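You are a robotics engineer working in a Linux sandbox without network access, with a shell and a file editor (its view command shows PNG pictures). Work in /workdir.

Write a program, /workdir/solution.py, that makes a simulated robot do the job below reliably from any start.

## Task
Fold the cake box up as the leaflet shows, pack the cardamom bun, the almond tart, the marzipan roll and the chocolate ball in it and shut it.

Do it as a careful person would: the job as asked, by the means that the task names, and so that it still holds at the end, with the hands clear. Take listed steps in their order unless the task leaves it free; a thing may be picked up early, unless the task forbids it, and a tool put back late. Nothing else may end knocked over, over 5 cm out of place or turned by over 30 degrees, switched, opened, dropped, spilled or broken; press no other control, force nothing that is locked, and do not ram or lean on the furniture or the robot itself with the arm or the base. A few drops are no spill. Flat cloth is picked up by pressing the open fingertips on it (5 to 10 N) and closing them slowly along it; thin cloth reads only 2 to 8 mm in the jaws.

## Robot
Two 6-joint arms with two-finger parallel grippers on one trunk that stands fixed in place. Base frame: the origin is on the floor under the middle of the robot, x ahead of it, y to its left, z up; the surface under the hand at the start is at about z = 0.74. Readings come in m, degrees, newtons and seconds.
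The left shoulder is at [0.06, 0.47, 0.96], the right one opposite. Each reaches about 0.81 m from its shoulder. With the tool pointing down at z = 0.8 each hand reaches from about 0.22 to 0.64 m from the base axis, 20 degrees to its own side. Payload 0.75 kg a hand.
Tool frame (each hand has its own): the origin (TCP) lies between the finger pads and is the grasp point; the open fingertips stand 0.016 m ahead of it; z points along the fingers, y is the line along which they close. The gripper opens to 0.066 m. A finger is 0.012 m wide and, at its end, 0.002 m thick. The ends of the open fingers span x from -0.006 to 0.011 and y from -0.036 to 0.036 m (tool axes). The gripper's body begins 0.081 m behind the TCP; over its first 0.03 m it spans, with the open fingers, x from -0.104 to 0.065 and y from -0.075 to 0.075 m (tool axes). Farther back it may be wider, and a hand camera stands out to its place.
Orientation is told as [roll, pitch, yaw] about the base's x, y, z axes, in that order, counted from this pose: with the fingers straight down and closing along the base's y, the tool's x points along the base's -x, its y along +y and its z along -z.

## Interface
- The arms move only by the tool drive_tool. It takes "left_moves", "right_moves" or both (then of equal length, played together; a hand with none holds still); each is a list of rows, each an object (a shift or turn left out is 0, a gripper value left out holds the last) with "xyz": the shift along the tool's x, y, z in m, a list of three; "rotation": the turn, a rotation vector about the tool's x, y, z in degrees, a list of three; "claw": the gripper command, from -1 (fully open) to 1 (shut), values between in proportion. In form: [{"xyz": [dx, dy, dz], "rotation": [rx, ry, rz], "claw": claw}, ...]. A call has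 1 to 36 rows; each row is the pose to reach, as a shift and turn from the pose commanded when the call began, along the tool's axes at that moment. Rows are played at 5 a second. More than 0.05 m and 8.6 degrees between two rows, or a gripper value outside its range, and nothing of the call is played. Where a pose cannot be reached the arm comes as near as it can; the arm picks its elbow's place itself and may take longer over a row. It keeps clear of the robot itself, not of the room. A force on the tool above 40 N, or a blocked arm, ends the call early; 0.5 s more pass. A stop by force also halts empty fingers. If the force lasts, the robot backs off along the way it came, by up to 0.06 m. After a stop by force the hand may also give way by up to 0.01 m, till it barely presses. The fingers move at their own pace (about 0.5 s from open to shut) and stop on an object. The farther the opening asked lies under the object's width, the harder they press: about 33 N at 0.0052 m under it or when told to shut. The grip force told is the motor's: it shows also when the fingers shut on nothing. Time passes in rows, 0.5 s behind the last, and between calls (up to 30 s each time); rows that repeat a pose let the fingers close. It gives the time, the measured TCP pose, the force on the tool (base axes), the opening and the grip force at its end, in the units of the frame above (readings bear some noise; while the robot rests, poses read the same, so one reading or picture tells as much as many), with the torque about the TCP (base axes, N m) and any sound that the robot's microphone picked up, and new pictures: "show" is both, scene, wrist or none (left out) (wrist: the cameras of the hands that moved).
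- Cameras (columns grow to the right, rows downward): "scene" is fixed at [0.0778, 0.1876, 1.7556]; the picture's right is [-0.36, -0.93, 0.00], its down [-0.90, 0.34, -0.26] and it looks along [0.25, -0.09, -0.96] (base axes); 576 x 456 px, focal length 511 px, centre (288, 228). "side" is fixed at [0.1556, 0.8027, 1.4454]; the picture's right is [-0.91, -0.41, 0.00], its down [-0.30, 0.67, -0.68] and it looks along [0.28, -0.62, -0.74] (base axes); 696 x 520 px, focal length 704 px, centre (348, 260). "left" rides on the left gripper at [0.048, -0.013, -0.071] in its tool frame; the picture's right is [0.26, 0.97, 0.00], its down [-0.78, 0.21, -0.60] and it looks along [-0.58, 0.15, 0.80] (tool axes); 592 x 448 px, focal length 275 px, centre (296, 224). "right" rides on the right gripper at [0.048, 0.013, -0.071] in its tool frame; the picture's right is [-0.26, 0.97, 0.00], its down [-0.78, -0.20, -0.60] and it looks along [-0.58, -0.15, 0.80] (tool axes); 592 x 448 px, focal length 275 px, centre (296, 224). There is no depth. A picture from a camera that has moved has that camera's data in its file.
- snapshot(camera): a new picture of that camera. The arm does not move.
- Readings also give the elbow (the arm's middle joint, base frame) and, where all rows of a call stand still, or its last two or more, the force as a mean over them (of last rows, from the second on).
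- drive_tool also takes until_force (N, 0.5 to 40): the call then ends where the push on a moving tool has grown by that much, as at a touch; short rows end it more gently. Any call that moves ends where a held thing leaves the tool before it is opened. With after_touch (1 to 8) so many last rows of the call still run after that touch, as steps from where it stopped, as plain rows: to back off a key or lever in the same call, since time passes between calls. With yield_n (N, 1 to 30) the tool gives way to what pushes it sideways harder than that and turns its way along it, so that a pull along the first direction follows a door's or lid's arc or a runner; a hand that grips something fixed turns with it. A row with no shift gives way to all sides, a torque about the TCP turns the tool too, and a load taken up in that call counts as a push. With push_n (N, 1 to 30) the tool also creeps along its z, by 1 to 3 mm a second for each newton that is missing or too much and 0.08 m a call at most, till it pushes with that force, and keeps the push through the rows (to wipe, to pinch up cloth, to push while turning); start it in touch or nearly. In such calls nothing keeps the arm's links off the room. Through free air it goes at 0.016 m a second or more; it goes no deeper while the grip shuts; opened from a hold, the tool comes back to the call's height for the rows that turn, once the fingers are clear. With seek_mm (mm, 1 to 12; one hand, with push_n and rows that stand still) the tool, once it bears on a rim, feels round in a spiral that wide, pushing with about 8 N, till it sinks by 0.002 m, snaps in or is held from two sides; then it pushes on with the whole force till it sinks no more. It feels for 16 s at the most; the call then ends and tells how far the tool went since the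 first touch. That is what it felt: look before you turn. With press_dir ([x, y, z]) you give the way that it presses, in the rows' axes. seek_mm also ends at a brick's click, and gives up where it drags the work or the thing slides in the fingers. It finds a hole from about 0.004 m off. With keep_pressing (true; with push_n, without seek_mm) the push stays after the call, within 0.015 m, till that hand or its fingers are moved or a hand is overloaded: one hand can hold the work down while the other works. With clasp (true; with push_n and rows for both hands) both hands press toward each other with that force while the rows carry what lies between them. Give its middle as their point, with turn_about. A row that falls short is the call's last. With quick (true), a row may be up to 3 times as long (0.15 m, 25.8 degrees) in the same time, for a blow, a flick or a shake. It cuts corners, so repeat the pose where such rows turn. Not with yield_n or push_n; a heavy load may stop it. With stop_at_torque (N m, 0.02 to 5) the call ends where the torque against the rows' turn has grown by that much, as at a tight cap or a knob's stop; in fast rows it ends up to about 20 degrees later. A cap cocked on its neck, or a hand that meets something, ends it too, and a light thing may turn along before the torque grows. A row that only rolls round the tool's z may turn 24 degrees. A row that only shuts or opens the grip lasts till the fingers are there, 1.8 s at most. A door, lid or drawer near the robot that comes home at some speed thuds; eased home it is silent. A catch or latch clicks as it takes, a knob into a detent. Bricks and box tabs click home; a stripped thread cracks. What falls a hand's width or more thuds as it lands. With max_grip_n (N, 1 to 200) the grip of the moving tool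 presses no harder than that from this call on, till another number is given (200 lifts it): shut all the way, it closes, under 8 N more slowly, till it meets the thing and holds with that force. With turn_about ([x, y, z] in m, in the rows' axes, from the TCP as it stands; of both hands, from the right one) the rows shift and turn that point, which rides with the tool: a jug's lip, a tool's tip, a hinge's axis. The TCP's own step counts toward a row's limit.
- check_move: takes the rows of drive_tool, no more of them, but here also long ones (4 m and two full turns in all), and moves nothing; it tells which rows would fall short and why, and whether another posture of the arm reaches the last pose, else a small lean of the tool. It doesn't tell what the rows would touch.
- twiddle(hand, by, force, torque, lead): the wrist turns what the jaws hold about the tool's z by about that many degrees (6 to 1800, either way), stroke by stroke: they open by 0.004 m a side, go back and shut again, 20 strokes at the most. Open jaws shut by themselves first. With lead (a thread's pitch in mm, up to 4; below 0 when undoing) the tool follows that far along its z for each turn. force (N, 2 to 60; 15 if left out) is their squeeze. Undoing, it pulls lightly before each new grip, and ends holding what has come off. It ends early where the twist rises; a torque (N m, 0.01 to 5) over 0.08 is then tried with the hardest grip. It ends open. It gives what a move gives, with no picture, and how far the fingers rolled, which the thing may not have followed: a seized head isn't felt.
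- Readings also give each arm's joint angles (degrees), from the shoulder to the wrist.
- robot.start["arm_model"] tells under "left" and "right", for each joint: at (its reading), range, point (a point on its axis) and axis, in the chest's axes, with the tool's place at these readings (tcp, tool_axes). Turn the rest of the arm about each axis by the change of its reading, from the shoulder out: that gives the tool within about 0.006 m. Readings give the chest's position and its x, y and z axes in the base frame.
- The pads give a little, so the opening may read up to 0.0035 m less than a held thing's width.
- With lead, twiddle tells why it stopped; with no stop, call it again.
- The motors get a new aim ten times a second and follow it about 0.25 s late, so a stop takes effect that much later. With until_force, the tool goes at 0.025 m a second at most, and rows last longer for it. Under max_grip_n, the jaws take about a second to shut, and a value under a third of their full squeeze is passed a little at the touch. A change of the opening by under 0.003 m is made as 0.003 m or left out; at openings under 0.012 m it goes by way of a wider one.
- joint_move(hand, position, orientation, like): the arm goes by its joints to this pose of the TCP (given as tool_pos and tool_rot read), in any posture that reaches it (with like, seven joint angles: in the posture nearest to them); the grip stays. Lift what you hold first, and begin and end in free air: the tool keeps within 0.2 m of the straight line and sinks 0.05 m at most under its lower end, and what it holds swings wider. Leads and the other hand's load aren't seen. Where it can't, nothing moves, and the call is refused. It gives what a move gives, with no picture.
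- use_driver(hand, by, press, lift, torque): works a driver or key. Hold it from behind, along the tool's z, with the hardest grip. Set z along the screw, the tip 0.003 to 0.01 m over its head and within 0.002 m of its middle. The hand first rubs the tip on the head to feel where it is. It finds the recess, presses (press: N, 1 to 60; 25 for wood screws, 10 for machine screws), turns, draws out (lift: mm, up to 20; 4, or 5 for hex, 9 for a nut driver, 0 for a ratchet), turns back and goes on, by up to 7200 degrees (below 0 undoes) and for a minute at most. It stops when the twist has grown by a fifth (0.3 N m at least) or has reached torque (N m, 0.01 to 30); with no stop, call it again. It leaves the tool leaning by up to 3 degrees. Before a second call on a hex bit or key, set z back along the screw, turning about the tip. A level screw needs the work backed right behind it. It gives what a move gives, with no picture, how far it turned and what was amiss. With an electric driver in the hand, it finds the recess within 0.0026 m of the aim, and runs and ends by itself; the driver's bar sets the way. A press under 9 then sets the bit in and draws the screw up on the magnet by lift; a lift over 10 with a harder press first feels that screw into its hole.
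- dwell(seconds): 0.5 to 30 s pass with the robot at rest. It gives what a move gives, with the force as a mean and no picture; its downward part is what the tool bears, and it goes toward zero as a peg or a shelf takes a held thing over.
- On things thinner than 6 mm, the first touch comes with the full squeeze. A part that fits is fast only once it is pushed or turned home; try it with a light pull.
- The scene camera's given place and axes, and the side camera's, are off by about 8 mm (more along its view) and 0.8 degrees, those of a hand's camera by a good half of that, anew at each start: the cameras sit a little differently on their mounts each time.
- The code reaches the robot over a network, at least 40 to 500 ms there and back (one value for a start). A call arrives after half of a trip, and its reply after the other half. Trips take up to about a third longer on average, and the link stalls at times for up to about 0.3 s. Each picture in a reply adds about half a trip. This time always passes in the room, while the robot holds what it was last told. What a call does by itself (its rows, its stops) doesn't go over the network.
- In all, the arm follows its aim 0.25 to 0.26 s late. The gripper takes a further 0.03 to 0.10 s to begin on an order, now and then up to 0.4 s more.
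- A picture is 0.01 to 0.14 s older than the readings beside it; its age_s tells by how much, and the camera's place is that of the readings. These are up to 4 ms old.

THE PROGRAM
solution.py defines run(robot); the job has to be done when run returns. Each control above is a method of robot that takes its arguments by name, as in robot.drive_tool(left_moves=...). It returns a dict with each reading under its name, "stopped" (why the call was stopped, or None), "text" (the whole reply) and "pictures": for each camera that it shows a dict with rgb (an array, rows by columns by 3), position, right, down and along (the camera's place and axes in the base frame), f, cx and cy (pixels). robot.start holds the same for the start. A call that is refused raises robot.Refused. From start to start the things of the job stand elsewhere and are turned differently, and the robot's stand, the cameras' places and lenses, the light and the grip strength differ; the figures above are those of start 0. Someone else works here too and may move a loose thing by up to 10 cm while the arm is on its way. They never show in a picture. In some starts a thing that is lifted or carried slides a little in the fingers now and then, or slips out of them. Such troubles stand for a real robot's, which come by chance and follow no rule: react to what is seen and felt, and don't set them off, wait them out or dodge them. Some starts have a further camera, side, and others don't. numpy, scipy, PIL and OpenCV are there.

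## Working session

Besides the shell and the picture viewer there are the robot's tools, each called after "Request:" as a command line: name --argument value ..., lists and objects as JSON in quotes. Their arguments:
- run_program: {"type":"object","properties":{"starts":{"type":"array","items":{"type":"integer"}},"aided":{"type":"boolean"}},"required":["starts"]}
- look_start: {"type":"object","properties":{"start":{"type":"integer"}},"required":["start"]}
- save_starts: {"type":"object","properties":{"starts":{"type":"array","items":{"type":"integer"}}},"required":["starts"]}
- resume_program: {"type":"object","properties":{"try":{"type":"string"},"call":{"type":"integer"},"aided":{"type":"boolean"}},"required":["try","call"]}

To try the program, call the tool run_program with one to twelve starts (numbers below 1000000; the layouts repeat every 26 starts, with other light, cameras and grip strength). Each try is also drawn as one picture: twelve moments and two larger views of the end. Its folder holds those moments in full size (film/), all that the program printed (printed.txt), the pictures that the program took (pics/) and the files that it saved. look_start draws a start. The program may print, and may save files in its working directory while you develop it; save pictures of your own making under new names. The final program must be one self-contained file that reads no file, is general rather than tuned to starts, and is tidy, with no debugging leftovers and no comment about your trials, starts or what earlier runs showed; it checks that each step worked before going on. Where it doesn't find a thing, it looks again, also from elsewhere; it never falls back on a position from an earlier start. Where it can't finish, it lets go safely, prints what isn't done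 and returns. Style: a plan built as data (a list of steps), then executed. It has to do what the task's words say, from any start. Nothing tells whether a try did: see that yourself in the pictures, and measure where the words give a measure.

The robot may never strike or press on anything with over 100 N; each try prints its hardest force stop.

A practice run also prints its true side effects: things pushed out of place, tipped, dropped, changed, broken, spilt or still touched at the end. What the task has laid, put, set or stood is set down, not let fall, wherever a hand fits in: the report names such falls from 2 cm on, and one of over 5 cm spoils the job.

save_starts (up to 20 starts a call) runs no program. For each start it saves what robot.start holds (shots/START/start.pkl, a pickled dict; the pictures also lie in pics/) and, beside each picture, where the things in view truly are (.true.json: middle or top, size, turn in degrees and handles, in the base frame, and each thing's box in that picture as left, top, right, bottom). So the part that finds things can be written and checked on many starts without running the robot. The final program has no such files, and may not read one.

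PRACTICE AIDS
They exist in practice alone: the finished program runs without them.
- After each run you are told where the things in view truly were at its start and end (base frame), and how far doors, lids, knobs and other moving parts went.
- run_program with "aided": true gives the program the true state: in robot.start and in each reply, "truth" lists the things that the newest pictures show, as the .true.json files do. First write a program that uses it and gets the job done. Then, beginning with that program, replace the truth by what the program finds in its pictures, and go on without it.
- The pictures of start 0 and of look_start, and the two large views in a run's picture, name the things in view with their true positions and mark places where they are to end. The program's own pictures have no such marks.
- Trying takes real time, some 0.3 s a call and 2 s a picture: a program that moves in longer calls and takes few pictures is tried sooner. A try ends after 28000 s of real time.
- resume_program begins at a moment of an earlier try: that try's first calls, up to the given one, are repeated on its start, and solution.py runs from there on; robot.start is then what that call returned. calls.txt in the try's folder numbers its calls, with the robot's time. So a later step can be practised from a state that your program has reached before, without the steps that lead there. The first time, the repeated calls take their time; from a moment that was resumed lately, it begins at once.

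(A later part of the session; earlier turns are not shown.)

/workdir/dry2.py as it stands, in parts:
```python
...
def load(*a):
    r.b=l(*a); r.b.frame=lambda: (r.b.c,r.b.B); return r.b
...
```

```bash
cd /workdir; cat dev/prim6.py dev/e43.py dev/e49.py; grep -n "def place" -A14 dev/prim2.py; cat mk2.sh dry2.py dev/dry.py lgs.sh
```

```text
def BW(b,x0=0): return Flap(b,'back wall',x0,76.6,90,196,90)
def stage(b,tag,h='left',**kw):
    r=b.go(show='wrist',**kw); b.snap('scene'); tl(b,tag+f' {b.arm[h].w*1000:.0f}/{b.arm[h].gf:.0f}',h); return r
def hoist(b):
    f=BW(b); phi=b.ang('lid flap')
    def held(b0,b1,phi,w=0,F=0,up=0): return (f.at(*(lidpt(b0,b1,143)+(20+up)*V(b0+b1+phi))),f.O(b0+b1+phi-90),w/1000,f.F(*(F*V(b0+b1+15))))
    b.jgo(left=held(0,0,phi,34,0,70)[:3]); b.go(left=[held(0,0,phi,34)],free=True,hold=1,vel=.015); b.go(left=[held(0,0,phi)],hold=5,max_grip_n=200)
    stage(b,'lift',left=[held(a,8,np.interp(a,[0,50],[phi,45]),F=min(4,a/4)) for a in (6,12,20,30)],vel=.015,hold=2)
    stage(b,'pull',left=[held(a,8,k,F=4) for a,k in ((42,45),(52,43),(62,40))],vel=.015,hold=5)
    b.go(left=[held(45,7,45,F=2),held(24,3,phi),held(24,3,phi,36),held(24,3,phi,36),held(24,3,phi,36,0,50)],vel=.015,hold=1); b.refit('left','scene'); tl(b,'hoisted')
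def backup(b,lam=50):
    f=BW(b); b0,b1=b.ang('back wall'),b.ang('lid'); e=lidpt(b0,b1,143)
    row=lambda p,F=(0,0): (f.at(*p),f.O(-lam),0,f.F(*F))
    on=lambda a,k,F=0: row(lidpt(a,k,127,-4),F*V(a+k+70))
    p,R=b.arm['left'].des; b.go(left=[(p+b.B@[0,.06,0],R,0)]); b.go(left=[row(e+[45,30]),row(e+[16,-26])],free=True,hold=1,vel=.025)
    stage(b,'b65',left=[on(a,b1+4,1.5) for a in np.linspace(b0-3,65,5)],vel=.02,hold=1)
    stage(b,'b91',left=[on(a,12,2) for a in (75,85,94)],vel=.015,hold=15)
    b.go(left=[on(a,6) for a in (80,65,50,38)]+[row(lidpt(38,6,127,-4)+[40,0])],vel=.025,hold=1); b.refit('left','scene'); tl(b,'backed')
def close(b,H=4.5):
    f=BW(b); b0,b1=b.ang('back wall'),b.ang('lid'); L=b.arm['left']; Rr=b.arm['right']
    def wall(a,F=0,lam=58,w=0,Fz=0,out=0): return (f.at(*(44*V(a)+(3+out)*V(a-90)+[0,1.5])),f.O(-lam),w/1000,f.F(-F,Fz+F*.4*cs(a)[0]),f.sg*w/2000)
    def on(a,k,s,F=0,out=0): return (f.at(*lidpt(a,k,s,-3.5-out)),f.O(-68),.066,f.F(*(F*V(a+k+90))),-f.sg*.033)
    ps,Rs=Rr.des; stop=lambda F:[(ps,Rs,None,b.B@[0,F,0])]
    p,R,_,_,o=on(b0,b1,75,0,10); b.go(left=[(p+b.B@[0,.085,.01],R,.066,None,o)],free=True,vel=.025); b.go(left=[(p,R,.066,None,o)],free=True,hold=1,vel=.02)
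    dn=np.array([0,0,-1.5]); low=lambda r:r[:3]+(r[3]+dn,r[4])
    stage(b,'b68',left=[on(b0+3,b1,75,1),low(on(68,b1+4,70,1.5))],vel=.01,hold=2); tl(b,'   r','right')
    stage(b,'b91',left=[low(on(80,b1+7,64,2)),low(on(90,b1+10,58,2.5))],right=stop(.5)+stop(1),vel=.01,hold=2); tl(b,'   r','right')
    stage(b,'wall',left=[wall(91,H,64,66,-1.5)],right=stop(H-1),vel=.006,hold=2); tl(b,'   r','right')
    for lam in (46,33): stage(b,f'lam{lam}',left=[wall(91,H,lam,66,-2)],w=2.5,hold=2)
    stage(b,'relax',left=[wall(91,1,31,66,-2)],right=stop(0),hold=2); b.refit('scene')
def tuck(b,want=106):
    f=BW(b); Rr=b.arm['right']; L=b.arm['left']; Rs=Rr.des[1]
    b0,b1,phi=[b.ang(n) for n in ('back wall','lid','lid flap')]; e=lidpt(b0,b1,143); al=b0+b1+phi
    row=lambda p,F=(0,0): (f.at(*p),Rs,None,f.F(*F))
    on=lambda a,d=0,F=0: row(e+29*V(a)+(5+d)*V(a-90),(F,0))
    pl,Rl=L.des; o=f.sg*.033; left=lambda R,Fy,Fz:[(pl+Rl[:,1]*o,R,None,f.F(-Fy,-Fz),o)]
    b.go(right=[row((-190,45)),on(al,18)],free=True,hold=1,vel=.015)
    stage(b,'flap','right',right=[on(al),on((al+250)/2,0,1),on(250,0,2)],vel=.008,hold=2)
    F=2; v=-76.6-66
    for i in range(4):
        y=(b.B.T@(Rr.tip(Rr.qm)[0]-L.tip(L.qm)[0]-L.tip(L.qm)[1][:,1]*o))[1]*1000+3; err=v-y
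        if err<1.5: break
        F+=min(2,err*.15); stage(b,f'in {err:.1f} {F:.1f}','right',right=[row((v,on(262)[0][2]*1000-740),(F,0))],left=left(Rl,F,2),vel=.006,hold=2)
    stage(b,'down','right',right=[row((v,61),(F,-2))],left=left(f.O(-20),F,2),vel=.006,w=3,hold=2)
    stage(b,'off','right',right=[row((v-22,66)),row((v-26,110))],left=left(f.O(-20),1,3),vel=.012,hold=1)
    stage(b,'lam9',left=left(f.O(-9),1,4),w=3,hold=2)
    stage(b,'top','right',right=[row((-120,110)),row((-120,80))],vel=.015,hold=1,free=True)
    stage(b,'press','right',right=[row((-120,55),(0,-8))],vel=.006,hold=5)
    p,R=L.des; b.go(left=[(p+b.B@[0,.008,.004],R),(p+b.B@[0,.08,.12],R)],hold=1,vel=.02); b.dwell(15); b.refit('scene'); tl(b,'held')
    stage(b,'gone','right',right=[row((-120,58)),row((-130,100)),row((-200,170))],vel=.008,hold=1)
    for t in (5,25): b.dwell(t); b.snap('scene'); tl(b,'end')
SLOTS=[('cardamom bun',22,32,151),('almond tart',-22,-15,174),('marzipan roll',50,-14,155),('chocolate ball',-46,38,205)]
def pack(b,name,x,y,sp,G=3):
    A=b.arm['right']; b.snap('scene'); t=b.truth[name]; l,w,_=t['size']; c=np.array([*t['centre'][:2],.752]); up=np.array([0,0,1.])
    for lam in (20,23,26,29,32):
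        Rp=b.B@lean(sp-90,lam,sp); pp=b.W(x,y,11.5)
        try: qp=A.toq(pp,Rp); A.toq(pp+up*.075,Rp); break
        except ValueError: pass
    best=[]
    for s in (t['yaw']+np.array([90,-90]) if l>w+.005 else np.arange(0,360,20)):
        try: q=A.toq(c,lean(s-90,lam,s))
        except ValueError: continue
        if abs(q[4])>.3: best.append((np.abs(q-qp)[3:].sum(),s))
    s=min(best)[1]; R=lean(s-90,lam,s); wide=min(.066,w+.02)
    b.jgo(right=(c+up*.07,R,wide)); b.go(right=[(c+up*.03,R)],free=True,hold=1,show='wrist'); b.go(right=[(c,R)],vel=.008,hold=1,free=True)
    r=b.go(right=[(c,R,0)],hold=9,max_grip_n=G,show='wrist'); o=[lam,round(s),f'{A.w*1000:.1f}/{A.gf:.1f}',np.round((A.tip(A.qm)[0]-c)*1000,1)]
    b.go(right=[(c+up*.075,R)],vel=.015,show='wrist'); o+=[f'{A.w*1000:.1f}/{A.gf:.1f}',b.truth[name]['centre'],b.truth[name]['tilt']]
    b.jgo(right=(pp+up*.075,Rp)); b.go(right=[(pp+up*.015,Rp)],vel=.012,free=True,hold=1); b.go(right=[(pp,Rp)],vel=.005,hold=1,show='wrist'); o+=[f'{A.w*1000:.1f}/{A.gf:.1f}',np.round((A.tip(A.qm)[0]-pp)*1000,1),b.truth[name]['centre'][2]]
    b.go(right=[(pp,Rp,A.w+.009)],hold=3); b.go(right=[(pp-Rp[:,2]*.02,Rp),(pp+up*.085-Rp[:,2]*.02,Rp)],vel=.015,hold=1,show='wrist',max_grip_n=200); b.refit('scene')
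    t=b.truth[name]; log('---',b.n,name,*o,'=>',np.round(b.B.T@(t['centre']-b.c)*1000),t['tilt'],np.round(b.c[:2]*1000))
def prefix2(robot):
    b=prefixL(robot); b.jgo(left=(np.array([0.30,0.42,0.98]),R0)); W=b.W; B=b.B
    for p,R in [(W(40,-150,130),lean(90,20,90)),(W(40,-60,100),lean(70,40,130)),(W(0,-70,110),lean(110,35,180)),(W(0,-100,90),lean(90,35,60)),(W(-20,-170,110),lean(90,5,170)),(W(-30,-160,120),lean(120,20,0))]:
        try: b.jgo(right=(p,B@R,0.066),show='wrist')
        except ValueError as e: log('--- skip',str(e)[:80])
    a=b.arm['right']; a.x=calibrate('right',[p for p in b.shots if p['cam']=='right'],b.c,b.B); a.des=a.tip(a.q)
    b.jgo(right=(np.array([0.30,-0.35,0.98]),R0)); return b
def upright(b,sx):
    carry(b,b.c[:2],rvec(b.B)[2],sx)
def run(robot):
    b=prefix2(robot)
    with quiet():
      try:
        P1=(.36,.19); P2=(.418,.21)
        raise_(b,RS,P1,60,tol=.025); raise_(b,RW,(.36,.15),65,6,.02); raise_(b,LF_,(.37,.16),65,3,.03)
        raise_(b,LS,P2,60); raise_(b,LW,P2,65); raise_(b,IW,P2,7,tol=.02)
        P1=(.39,.22)
        raise_(b,LS,P1,86,tol=.018); raise_(b,RS,P1,86,tol=.03)
        for sx,sy in ((-1,1),(-1,-1),(1,1),(1,-1)):
            place(b,P1 if sx<0 else (.36,.225),tol=.02); ear(b,sx,sy)
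        upright(b,-1); carry(b,(.335,.11),-5); b.refit('scene'); log('---',b.n,'done')
      except ValueError as e: log('---',b.n,str(e)[:200])
def run(robot):
    b=auto(robot,'062_start48/1554')
    with quiet():
      try:
        carry(b,(.41,.2),0); fold(b,LW(b),152); carry(b,(.37,.15),3)
        for i in range(4):
            if b.ang('lid flap')<42: again(b,LF_(b),most=98)
        carry(b,(.335,.11),-5); b.refit('scene'); tl(b,'creased')
        anchor(b,-20); b.refit('scene'); tell(b,'anchored'); wedge(b); b.refit('scene')
        over(b); unstraddle(b)
        P=onridge(b,20); b.snap('right'); tell(b,'ridge'); P.off(); tell(b,'off')
        b.jgo(left=(np.array([0.33,0.35,0.95]),R0)); P=floor(b,N=19); b.refit('scene'); hoist(b); backup(b); P.off(.1)
        for s in SLOTS: pack(b,*s)
        stopper(b); b.refit('scene'); close(b); tuck(b)
      except ValueError as e: log('---',b.n,str(e)[:300])
62:def place(b,home,yaw=0,tol=.012):
63-    for i in range(3):
64-        if np.linalg.norm(b.c[:2]-home)<tol and abs(rvec(b.B)[2]-yaw)<7: return
65-        if b.ang('right side')>50: carry(b,home,yaw)
66-        else: drag(b,home,yaw,pt=(0,30),spin=90)
67-def raise_(b,F,home,goal,yaw=0):
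68-    for i in range(9):
69-        a=F(b).ang()
70-        if a>=goal: return True
71-        place(b,home,yaw,.016)
72-        if a<7: first4(b,F(b),G=(10,8,12)[i%3])
73-        elif a<55: again(b,F(b))
74-        else: fold(b,F(b),min(160,max(140,goal+66+(3 if a>80 else 0))))
75-def ear(b,sx,sy,a1=160,R=44,N=22,h='left',wait=2,r=28,lift=7):
76-    name=('right' if sx>0 else 'left')+(' back' if sy>0 else ' front')+' ear'; A=b.arm[h]; side=name.split()[0]+' side'
cd /workdir; cat dev/kin.py dev/vis0.py dev/cal0.py dev/ctl.py dev/prim.py dev/prim2.py dev/prim3.py dev/prim4.py dev/prim5.py dev/prim6.py $(for a in "$@"; do echo dev/$a.py; done) > solution.py; python3 -m py_compile solution.py
import sys,os,re,numpy as np
os.chdir('/tmp'); sys.path.insert(0,'/workdir'); import solution as S
class R:
    def __init__(s,t): s.start={'time_s':t}; s.b=None
    def rd(s):
        r=dict(text='',stopped=None,time_s=0)
        for h,a in s.b.arm.items():
            p,Rm=S.fk(h,a.q); q=np.degrees(a.q*S.SG[h]); r.update({h+'_tool_pos':p,h+'_tool_rot':S.Rot.from_matrix(Rm@S.R0.T).as_euler('xyz',degrees=True),h+'_joint angles':np.insert(q,2,0),h+'_ft_force':-a.push,h+'_width':.03,h+'_finger_force':5})
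        return r
    def check_move(s,**k): return {'text':''}
    def drive_tool(s,**k):
        if '-v' in sys.argv:
            for h in S.SH:
                if h+'_moves' in k: print(h,np.round(np.degrees(s.b.arm[h].q)))
        return s.rd()
    def snapshot(s,camera): return dict(s.rd(),pictures={camera:{}})
    def dwell(s,**k): return s.rd()
if hasattr(S,'lidup'):
    w1=S.lidup
    def lidup(b,*a,**k): w1(b,*a,**k); b.truth['cake box back wall']['now']=48; b.truth['cake box lid']['now']=13
    S.lidup=lidup
def after(fn,**ang):
    w=getattr(S,fn)
    def g(b,*a,**k):
        o=w(b,*a,**k)
        for n,v in ang.items(): b.truth['cake box '+n.replace('_',' ')]['now']=v
        return o
    setattr(S,fn,g)
after('hoist',back_wall=24,lid=5,lid_flap=46); after('backup',back_wall=44,lid=6); after('close',back_wall=86,lid=70)
r=R(float(sys.argv[1])); l=S.load
def load(*a):
    r.b=l(*a); r.b.frame=lambda: (r.b.c,r.b.B); return r.b
if hasattr(S,'wedge'):
    w0=S.wedge
    def wedge(b,*a,**k): w0(b,*a,**k); b.truth['cake box front wall']['now']=48
    S.wedge=wedge
S.load=load; S.run(r); os.system("tail -%s log.txt | cut -c1-150"%(sys.argv[2] if len(sys.argv)>2 else 5))
"dry run of solution.py on a perfect arm: python3 dev/dry.py  (catches reach errors and typos)"
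import os,sys,tempfile,numpy as np
src=open('/workdir/solution.py').read(); os.chdir(tempfile.mkdtemp()); G={}; exec(compile(src,'solution.py','exec'),G)
class Fake:
    t=0
    def rd(s,**k):
        b=s.b; r={'time_s':round(s.t,1),'text':'','stopped':None,'pictures':{c:{'rgb':np.zeros((4,4,3),'u1')} for c in ('scene','side','left','right')}}
        for h,a in b.arm.items():
            p,R=G['fk'](h,a.q); q=np.degrees(a.q*G['SG'][h])
            r.update({h+'_tool_pos':p,h+'_tool_rot':G['Rot'].from_matrix(R@G['R0'].T).as_euler('xyz',degrees=True),h+'_joint angles':[q[0],q[1],0,*q[2:]],h+'_ft_force':[0,0,0],h+'_width':s.w.get(h,.066),h+'_finger_force':0})
        return r
    w={}
    def drive_tool(s,**k):
        for h in ('left','right'):
            for row in k.get(h+'_moves',[]):
                if 'claw' in row: s.w[h]=(1-row['claw'])*.033
        s.t+=.2*len(k.get('left_moves') or k.get('right_moves'))+.9; return s.rd()
    def check_move(s,**k): return {'text':''}
    def snapshot(s,**k): return s.rd()
    def dwell(s,seconds): s.t+=seconds; return s.rd()
F=Fake(); ld=G['load']
def load(r,f):
    F.b=ld(r,f); F.b.frame=lambda:(F.b.c,F.b.B); return F.b
G['load']=load; lg=G['log']
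def log(*a):
    t=' '.join(map(str,a))
    if 'reach' in t or 'WARN' in t: print(t[:200])
G['log']=log
st=G['Arm'].step; seen=set()
def step(s,p,R,F_=None,off=0):
    r=st(s,p,R,F_,off); q=np.degrees(s.q); k=(s.h,tuple(np.round(p*30)))
    m=[n for n,c in (('q2',q[1]>67),('q5',abs(q[4])<10),('q4',abs(q[3])>165),('q6',abs(q[5])>168),('q3',q[2]<22)) if c]
    if m and k not in seen: seen.add(k); print('near limit',m,s.h,np.round(p,3),np.round(q))
    return r
G['Arm'].step=step
def wrap(n):
    o=G[n]
    def g(b,f,*a,**k):
        o(b,f,*a,**k); t=b.truth.setdefault('cake box '+f.name,{'now':0}); t['now']+=24; return True
    G[n]=g
for n in ('first','again'):
    if n in G: wrap(n)
if 'ear' in G:
    oe=G['ear']
    def ge(b,sx,sy,*a,**k):
        oe(b,sx,sy,*a,**k); t=b.truth.setdefault('cake box '+('right' if sx>0 else 'left')+(' back' if sy>0 else ' front')+' ear',{'now':0}); t['now']+=36
    G['ear']=ge
G['run'](F); print('dry ok',round(F.t),'s')
# ./lgs.sh nruns width [pattern]: the '---' lines of the last nruns runs
for d in $(ls -d /workdir/runs/* | tail -$1); do echo "## $(basename $d)"; grep -E -- "${3:-^---|^STOP|^CAL}" $d/log.txt | sed -E "s/ +/ /g; s/'//g; s/\[ /[/g; s/\. / /g; s/\.\]/]/g; s/STOP stopped in row/STOP/" | cut -c1-$2; done
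```

```bash
cd /workdir; ls runs | tail -12; ls runs/071_start48 | head -30; ls runs/071_start48/pics | wc -l; ls runs/062_start48/pics | wc -l;  ls runs/062_start48/pics | tail -12; cat runs/062_start48/pics/$(ls runs/062_start48/pics | grep left.json | tail -1); cat dev/mont.py dev/crop.py; python3 -c "
import pickle;d=pickle.load(open('runs/062_start48/1554.ck','rb'))
for k,v in d['truth'].items(): print(v)
print(d['arm']['left']['x'],d['arm']['right']['x'])"
```

```text
062_start28
062_start45
062_start48
063_start45
064_start45
065_start45
066_start45
067_start45
068_start45
069_start45
070_start45
071_start48
1565.ck
1602.ck
1613.ck
1648.ck
1681.ck
1692.ck
1693.ck
1704.ck
1723.ck
1733.ck
1735.ck
1737.ck
1739.ck
1746.ck
1760.ck
1781.ck
1797.ck
1811.ck
1814.ck
1836.ck
1858.ck
1880.ck
1904.ck
calls.txt
film
film.png
log.txt
pics
printed.txt
solution.py
154
292
943_left.json
943_left.png
947_left.json
947_left.png
948_scene.json
948_scene.png
978_left.json
978_left.png
982_left.json
982_left.png
983_scene.json
983_scene.png
{"position": [0.2943, 0.2518, 0.911], "right": [0.9889, 0.1344, 0.0638], "down": [0.0704, -0.8007, 0.5949], "along": [0.131, -0.5838, -0.8013], "f": 274.7, "cx": 296.0, "cy": 224.0, "age_s": 0.034}import sys,os
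from PIL import Image, ImageDraw
def mont(files,out='v/a.png',cols=None,W=592):
    cols=cols or (3 if len(files)>4 else 2 if len(files)>1 else 1)
    H=int(W*0.77); rows=(len(files)+cols-1)//cols
    M=Image.new('RGB',(W*cols,H*rows))
    for i,f in enumerate(files):
        im=Image.open(f).convert('RGB'); k=min(W/im.width,H/im.height); im=im.resize((int(im.width*k),int(im.height*k)),Image.LANCZOS)
        ImageDraw.Draw(im).text((3,3),os.path.basename(f),fill=(255,0,0)); M.paste(im,((i%cols)*W,(i//cols)*H))
    M.save(out)
if __name__=='__main__':
    a=sys.argv[1:]; W=592; cols=None
    if a[0].isdigit(): W=int(a.pop(0))
    if a[0].isdigit(): cols=int(a.pop(0))
    mont(a,W=W,cols=cols)
import sys,os
from PIL import Image, ImageDraw
x0,y0,x1,y1,k,cols=map(int,sys.argv[1:7]); F=sys.argv[7:]; W,H=(x1-x0)*k,(y1-y0)*k
M=Image.new('RGB',(W*cols,H*((len(F)+cols-1)//cols)))
for i,f in enumerate(F):
    im=Image.open(f).convert('RGB').crop((x0,y0,x1,y1)).resize((W,H),Image.BICUBIC); ImageDraw.Draw(im).text((3,3),os.path.basename(f),fill=(255,0,0)); M.paste(im,((i%cols)*W,(i//cols)*H))
M.save('/workdir/v/a.png')
{'name': 'cake box', 'centre': [0.335, 0.112, 0.742], 'size': [0.183, 0.153, 0.003], 'yaw': -5.0, 'tilt': 0, 'foot_top_z': [0.74, 0.743]}
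{'name': 'cardamom bun', 'centre': [0.369, -0.141, 0.757], 'size': [0.054, 0.054, 0.026], 'yaw': -163.0, 'tilt': 0, 'foot_top_z': [0.744, 0.77]}
{'name': 'cake box inside', 'top': [0.335, 0.114, 0.743], 'size': [0.156, 0.116], 'yaw': -5.0}
{'name': 'almond tart', 'centre': [0.316, -0.253, 0.757], 'size': [0.063, 0.045, 0.026], 'yaw': -79.0, 'tilt': 0, 'foot_top_z': [0.744, 0.769]}
{'name': 'marzipan roll', 'centre': [0.399, -0.229, 0.756], 'size': [0.068, 0.026, 0.023], 'yaw': -68.0, 'tilt': 2, 'foot_top_z': [0.744, 0.768]}
{'name': 'chocolate ball', 'centre': [0.288, -0.162, 0.759], 'size': [0.035, 0.035, 0.03], 'yaw': -163.0, 'tilt': 0, 'foot_top_z': [0.744, 0.773]}
{'name': 'cake box front wall', 'centre': [0.326, 0.009, 0.742], 'moves': 'turns', 'axis': [-1.0, 0.09, 0.0], 'pivot': [0.329, 0.036, 0.741], 'now': 0.1, 'shut_open': [90.0, 0.0]}
{'name': 'cake box left side', 'centre': [0.244, 0.12, 0.768], 'moves': 'turns', 'axis': [0.09, 1.0, 0.0], 'pivot': [0.244, 0.12, 0.742], 'now': 88.7, 'shut_open': [90.0, 0.0]}
{'name': 'cake box wall top', 'centre': [0.324, -0.02, 0.742], 'moves': 'turns', 'axis': [-1.0, 0.09, 0.0], 'pivot': [0.324, -0.017, 0.742], 'now': 8.3, 'shut_open': [90.0, 0.0]}
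{'name': 'cake box left front ear', 'centre': [0.264, 0.036, 0.769], 'handles': [[0.285, 0.027, 0.759]], 'moves': 'turns', 'axis': [-0.02, 0.0, 1.0], 'pivot': [0.237, 0.047, 0.769], 'now': 72.2, 'shut_open': [90.0, 0.0]}
{'name': 'cake box inner wall', 'centre': [0.321, -0.049, 0.748], 'handles': [[0.32, -0.067, 0.751]], 'moves': 'turns', 'axis': [-1.0, 0.09, 0.0], 'pivot': [0.324, -0.024, 0.743], 'now': 3.3, 'shut_open': [90.0, 0.0]}
{'name': 'cake tray', 'centre': [0.344, -0.198, 0.745], 'size': [0.17, 0.19, 0.01], 'yaw': -163.0, 'tilt': 0, 'foot_top_z': [0.74, 0.75]}
{'name': 'cake box back wall', 'centre': [0.344, 0.215, 0.742], 'moves': 'turns', 'axis': [1.0, -0.09, 0.0], 'pivot': [0.342, 0.188, 0.742], 'now': -0.0, 'shut_open': [90.0, 0.0]}
{'name': 'cake box right side', 'centre': [0.427, 0.104, 0.768], 'moves': 'turns', 'axis': [-0.09, -1.0, 0.0], 'pivot': [0.426, 0.104, 0.742], 'now': 88.2, 'shut_open': [90.0, 0.0]}
{'name': 'cake box right front ear', 'centre': [0.392, 0.029, 0.769], 'handles': [[0.369, 0.026, 0.765]], 'moves': 'turns', 'axis': [-0.03, 0.0, -1.0], 'pivot': [0.421, 0.031, 0.769], 'now': 79.7, 'shut_open': [90.0, 0.0]}
{'name': 'cake box left back ear', 'centre': [0.279, 0.195, 0.769], 'handles': [[0.302, 0.196, 0.759]], 'moves': 'turns', 'axis': [0.02, 0.0, -1.0], 'pivot': [0.25, 0.193, 0.769], 'now': 82.0, 'shut_open': [90.0, 0.0]}
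{'name': 'cake box left lid wing', 'centre': [0.301, 0.419, 0.76], 'handles': [[0.294, 0.432, 0.775]], 'moves': 'turns', 'axis': [0.03, 1.0, 0.0], 'pivot': [0.309, 0.416, 0.741], 'now': 65.4, 'shut_open': [90.0, 0.0]}
{'name': 'cake box lid flap', 'centre': [0.424, 0.501, 0.752], 'handles': [[0.424, 0.515, 0.758]], 'moves': 'turns', 'axis': [1.0, -0.01, 0.0], 'pivot': [0.423, 0.482, 0.741], 'now': 26.9, 'shut_open': [90.0, 0.0]}
{'name': 'cake box lid', 'centre': [0.361, 0.425, 0.741], 'moves': 'turns', 'axis': [1.0, 0.02, 0.0], 'pivot': [0.362, 0.353, 0.742], 'now': -0.0, 'shut_open': [90.0, 0.0]}
{'name': 'cake box right lid wing', 'centre': [0.448, 0.43, 0.762], 'handles': [[0.449, 0.442, 0.778]], 'moves': 'turns', 'axis': [0.02, -1.0, 0.0], 'pivot': [0.448, 0.427, 0.741], 'now': 87.8, 'shut_open': [90.0, 0.0]}
{'name': 'cake box right back ear', 'centre': [0.405, 0.184, 0.769], 'handles': [[0.383, 0.19, 0.765]], 'moves': 'turns', 'axis': [0.03, 0.0, 1.0], 'pivot': [0.434, 0.177, 0.769], 'now': 80.4, 'shut_open': [90.0, 0.0]}
{'name': 'cake box leaflet', 'centre': [0.69, 0.102, 0.873], 'size': [0.42, 0.193, 0.265], 'yaw': -83.0, 'tilt': 0, 'foot_top_z': [0.74, 1.005]}
[ 1.66780935e-04  1.88964457e-03  4.89182152e-03 -6.06804710e-03
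 -1.02668848e-02  2.35934740e-03  3.67567786e-02  1.64731513e-02
 -2.45473607e-02 -7.61781357e-02  4.70053563e-02 -6.00397860e-03
  4.86015028e-27 -4.18197036e-04  2.73923974e-04  9.43926282e-03
  4.98975136e-04  0.00000000e+00] [-4.03357458e-03  1.55767782e-03  4.57391173e-03 -5.89700728e-03
 -3.70512029e-03 -6.65167204e-03 -7.51872475e-03 -6.50768039e-03
 -7.27276534e-04  2.73202953e-02 -5.39838801e-03  6.41289982e-02
 -3.37892996e-28  7.60893794e-05  1.57806206e-03  6.35610851e-03
  1.17274288e-04  0.00000000e+00]
```

```bash
cd /workdir; cd runs/062_start48/pics; ls | sort -n | awk -F_ '{print $0}' | grep png | tail -24 | tr '\n' ' '; cd /workdir; P=runs/062_start48/pics; python3 dev/mont.py 620 3 $P/983_scene.png $P/982_left.png $P/947_left.png $(ls $P/*scene.png | sort -t/ -k4 -n | tail -1) $(ls $P/*left.png | sort -t/ -k4 -n | tail -1) $(ls runs/070_start45/pics/*scene.png | sort -t/ -k4 -n | tail -1)
```

```text
1431_left.png 1435_left.png 1436_scene.png 1460_left.png 1464_left.png 1468_left.png 1469_scene.png 1485_left.png 1489_left.png 1491_left.png 1495_left.png 1496_scene.png 1507_scene.png 1527_left.png 1531_left.png 1535_left.png 1536_scene.png 1556_left.png 1560_left.png 1564_left.png 1565_scene.png 1576_scene.png 1587_scene.png 1588_scene.png 
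```

View /workdir/v/a.png

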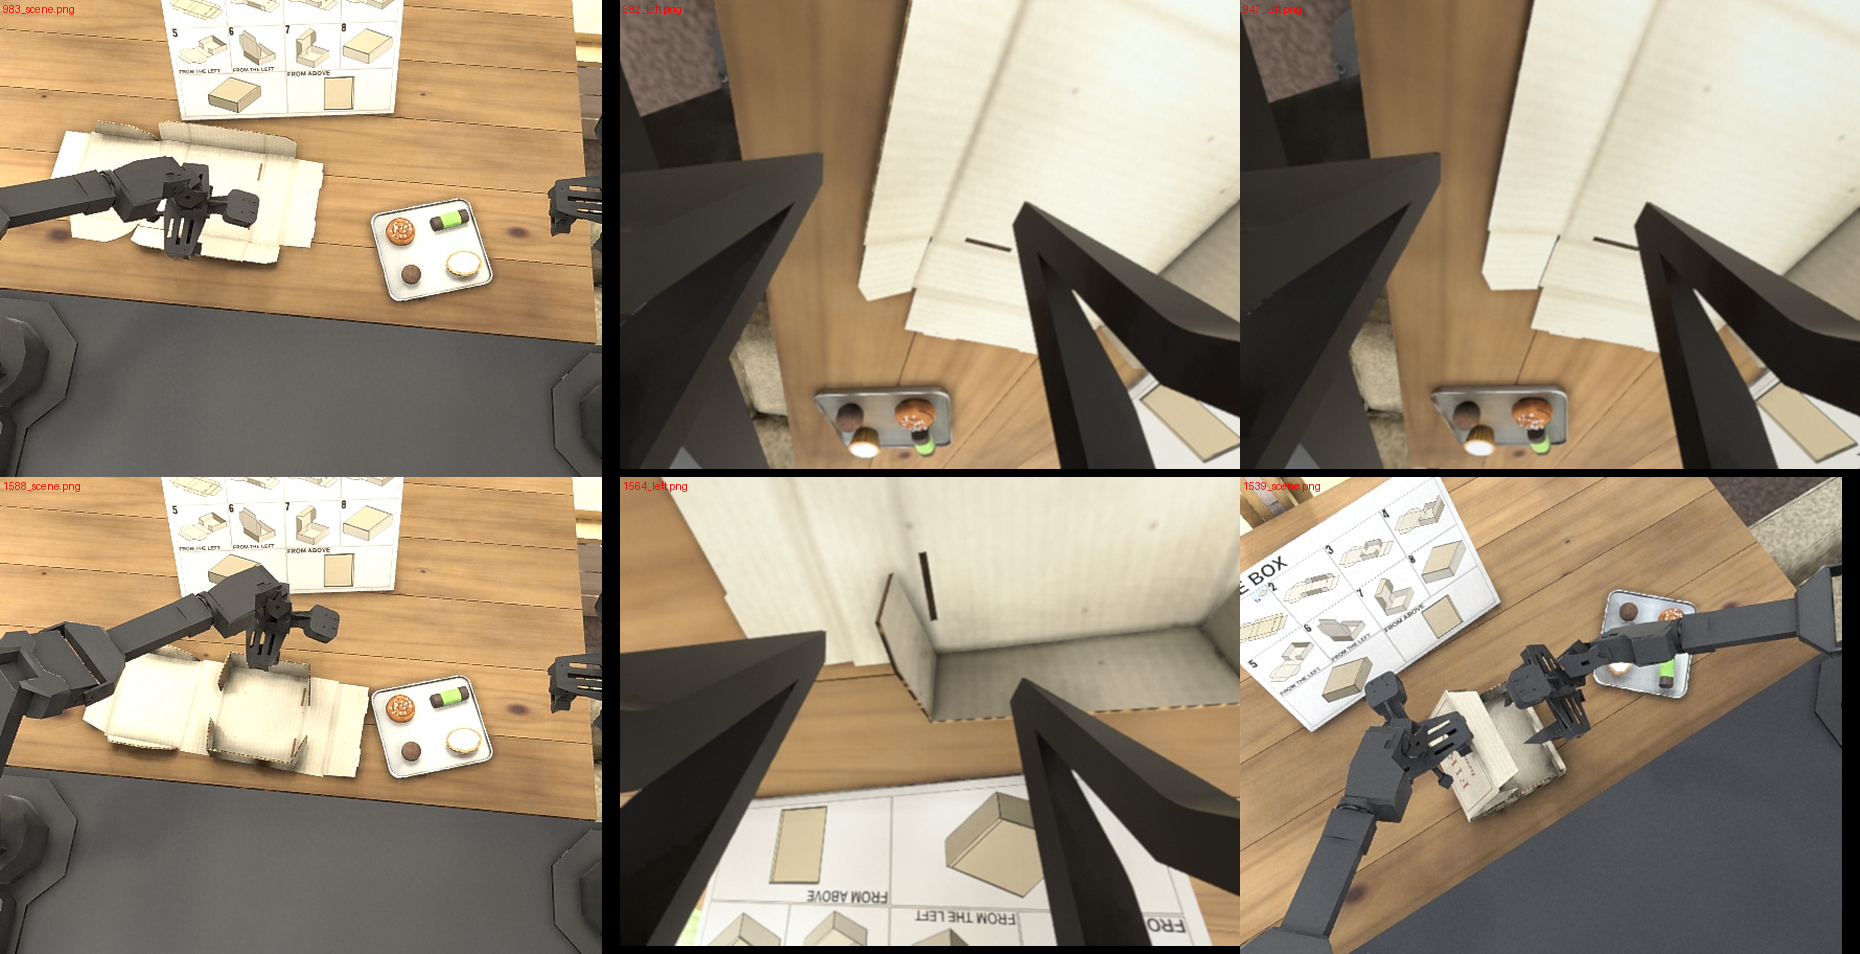

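```bash
cd /workdir; cat dev/a10.py; python3 - <<'E'
import json,glob,numpy as np,pickle
for s in range(26):
    T={}
    for f in sorted(glob.glob(f'shots/{s}/pics/*.true.json')):
        d=json.load(open(f)); d=d if isinstance(d,list) else d.get('things',d)
        for t in d: T[t['name']]=t
    b=T.get('cake box'); l=T.get('cake box leaflet'); tr=T.get('cake tray')
    o=f"{s:2d} box {b['centre'][0]:.3f} {b['centre'][1]:.3f} {b['yaw']:4.0f} "
    if l:
        a=np.radians(l['yaw']); u=np.array([np.cos(a),np.sin(a)]); n=np.array([-u[1],u[0]]); n*=np.sign(n[0]); c=np.array(l['centre'][:2])-n*l['size'][1]/2
        e=sorted([c+u*.21,c-u*.21],key=lambda p:p[1]); o+=f"foot {np.round(e[0],3)} {np.round(e[1],3)} "
    if tr:
        a=np.radians(tr['yaw']); R=np.array([[np.cos(a),-np.sin(a)],[np.sin(a),np.cos(a)]]); C=np.array([[1,1],[1,-1],[-1,-1],[-1,1]])*[.085,.095]@R.T+tr['centre'][:2]; k=C[:,1].argmax()
        o+=f"tray {tr['centre'][:2]} {tr['yaw']:.0f} top {np.round(C[k],3)}"
    st=pickle.load(open(f'shots/{s}/start.pkl','rb')); print(o,list(st['pictures']),np.round(st['pictures']['scene']['position'],2),st['pictures']['scene']['rgb'].shape[:2],round(st['pictures']['scene']['f']))
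E
head -20 runs/062_start48/calls.txt; ls runs/062_start48/pics | sort -n | head -30 | tr '\n' ' '
```

```text
import json,glob,numpy as np
for s in range(26):
    T={}
    for f in glob.glob(f'shots/{s}/pics/*.true.json'):
        d=json.load(open(f)); 
        for t in (d if isinstance(d,list) else d.get('things',[])): T[t['name']]=t
    b=T['cake box']; L=T.get('cake box leaflet'); tr=T.get('cake tray')
    o=f"{s:2d} box {b['centre'][0]:.3f} {b['centre'][1]:.3f} {b['yaw']:4.0f} "
    if L:
        a=np.radians(L['yaw']+90); n=np.array([np.cos(a),np.sin(a)]); u=np.array([-n[1],n[0]]); c=np.array(L['centre'][:2])-n*.076
        p,q=c-u*.21,c+u*.21; o+=f"| foot ({p[0]:.3f},{p[1]:.3f}) ({q[0]:.3f},{q[1]:.3f}) "
    if tr: o+=f"| tray {tr['centre'][0]:.3f} {tr['centre'][1]:.3f} {tr['yaw']:.0f}"
    print(o, 'side' if glob.glob(f'shots/{s}/pics/*side.png') else '')
 0 box 0.313 0.167  -15 tray [0.452, -0.149] -157 top [ 0.493 -0.028] ['scene', 'right', 'left', 'side'] [0.08 0.19 1.76] (456, 576) 511
 1 box 0.360 0.041    7 tray [0.455, -0.321] -13 top [ 0.394 -0.209] ['scene', 'right', 'left', 'side'] [ 0.01 -0.07  1.72] (456, 576) 542
 2 box 0.364 0.149   -4 tray [0.459, -0.251] -89 top [ 0.553 -0.164] ['scene', 'right', 'left', 'side'] [0.07 0.05 1.78] (456, 576) 520
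 3 box 0.373 0.099   -2 tray [0.46, -0.217] -41 top [ 0.458 -0.09 ] ['scene', 'right', 'left', 'side'] [0.5  0.01 1.76] (456, 576) 538
 4 box 0.289 0.186   15 tray [0.444, -0.19] 22 top [ 0.487 -0.07 ] ['scene', 'right', 'left', 'side'] [ 0.83 -0.44  1.45] (456, 576) 514
 5 box 0.344 0.155   11 tray [0.428, -0.162] -127 top [ 0.403 -0.037] ['scene', 'right', 'left', 'side'] [0.21 0.15 1.79] (456, 576) 548
 6 box 0.418 0.093   12  ['scene', 'right', 'left', 'side'] [ 0.14 -0.11  1.77] (456, 576) 504
 7 box 0.320 0.179   23 tray [0.42, -0.175] -122 top [ 0.384 -0.053] ['scene', 'right', 'left', 'side'] [0.5  0.38 1.75] (456, 576) 477
 8 box 0.250 0.158   34 foot [ 0.514 -0.024] [0.499 0.396] tray [0.377, -0.229] -96 top [ 0.291 -0.135] ['scene', 'right', 'left', 'side'] [-0.03  0.3   1.77] (456, 576) 558
 9 box 0.248 0.113   30 foot [ 0.483 -0.175] [0.505 0.245] tray [0.318, -0.272] 22 top [ 0.361 -0.152] ['scene', 'right', 'left', 'side'] [-0.15 -0.02  1.47] (456, 576) 270
10 box 0.385 0.105    6 tray [0.474, -0.295] 98 top [ 0.556 -0.198] ['scene', 'right', 'left', 'side'] [0.15 0.01 1.79] (456, 576) 585
11 box 0.337 0.249  -27  ['scene', 'right', 'left', 'side'] [0.59 0.22 1.8 ] (456, 576) 500
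12 box 0.292 0.198   27 foot [ 0.577 -0.012] [0.511 0.403] tray [0.449, -0.21] 18 top [ 0.5   -0.093] ['scene', 'right', 'left', 'side'] [0.12 0.06 1.84] (456, 576) 611
13 box 0.285 0.204   21 foot [ 0.554 -0.107] [0.554 0.313] tray [0.413, -0.151] -104 top [ 0.341 -0.046] ['scene', 'right', 'left', 'side'] [-0.14 -0.    1.48] (456, 576) 260
14 box 0.299 0.220  -16 tray [0.425, -0.167] -120 top [ 0.385 -0.046] ['scene', 'right', 'left', 'side'] [0.44 0.45 1.76] (456, 576) 449
15 box 0.307 0.123  -18 tray [0.436, -0.254] -5 top [ 0.36  -0.152] ['scene', 'right', 'left', 'side'] [0.48 0.34 1.75] (456, 576) 448
16 box 0.407 0.261   13  ['scene', 'right', 'left', 'side'] [0.53 0.27 1.82] (456, 576) 593
17 box 0.457 0.190  -19 tray [0.418, -0.149] 176 top [ 0.34  -0.048] ['scene', 'right', 'left', 'side'] [0.26 0.23 1.76] (456, 576) 471
18 box 0.305 0.243   20 foot [0.466 0.067] [0.582 0.47 ]  ['scene', 'right', 'left', 'side'] [0.57 0.13 1.81] (456, 576) 612
19 box 0.314 0.130   -5 tray [0.367, -0.235] 47 top [ 0.355 -0.108] ['scene', 'right', 'left', 'side'] [ 0.12 -0.08  1.79] (456, 576) 508
20 box 0.445 0.101   -2 tray [0.474, -0.232] 178 top [ 0.392 -0.134] ['scene', 'right', 'left', 'side'] [ 0.69 -0.01  1.72] (456, 576) 626
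21 box 0.330 0.185   33 tray [0.344, -0.204] 23 top [ 0.385 -0.083] ['scene', 'right', 'left', 'side'] [ 0.09 -0.05  1.81] (456, 576) 602
22 box 0.378 0.155    2 tray [0.344, -0.198] -163 top [ 0.398 -0.082] ['scene', 'right', 'left', 'side'] [ 0.05 -0.14  1.75] (456, 576) 448
23 box 0.448 0.181    2 tray [0.361, -0.132] 160 top [ 0.314 -0.014] ['scene', 'right', 'left', 'side'] [0.48 0.11 1.76] (456, 576) 536
24 box 0.418 0.211   -3 tray [0.402, -0.197] 175 top [ 0.326 -0.095] ['scene', 'right', 'left', 'side'] [0.39 0.4  1.76] (456, 576) 393
25 box 0.384 0.087  -10 tray [0.446, -0.227] 96 top [ 0.532 -0.133] ['scene', 'right', 'left', 'side'] [0.11 0.05 1.75] (456, 576) 490
1 0.1 s check_move
2 3.3 s drive_tool
3 3.6 s snapshot
4 3.8 s check_move
5 8.0 s drive_tool
6 8.2 s check_move
7 10.8 s drive_tool
8 10.9 s check_move
9 16.4 s drive_tool
10 16.5 s check_move
11 19.3 s drive_tool
12 19.5 s check_move
13 23.9 s drive_tool
14 24.1 s check_move
15 25.9 s drive_tool
16 27.0 s check_move
17 31.2 s drive_tool
18 31.3 s check_move
19 34.9 s drive_tool
20 35.1 s check_move
000_left.json 000_left.png 000_right.json 000_right.png 000_scene.json 000_scene.png 000_side.json 000_side.png 003_scene.json 003_scene.png 005_left.json 005_left.png 007_left.json 007_left.png 010_left.json 010_left.png 013_left.json 013_left.png 015_left.json 015_left.png 018_left.json 018_left.png 023_right.json 023_right.png 025_right.json 025_right.png 028_right.json 028_right.png 030_right.json 030_right.png 
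```

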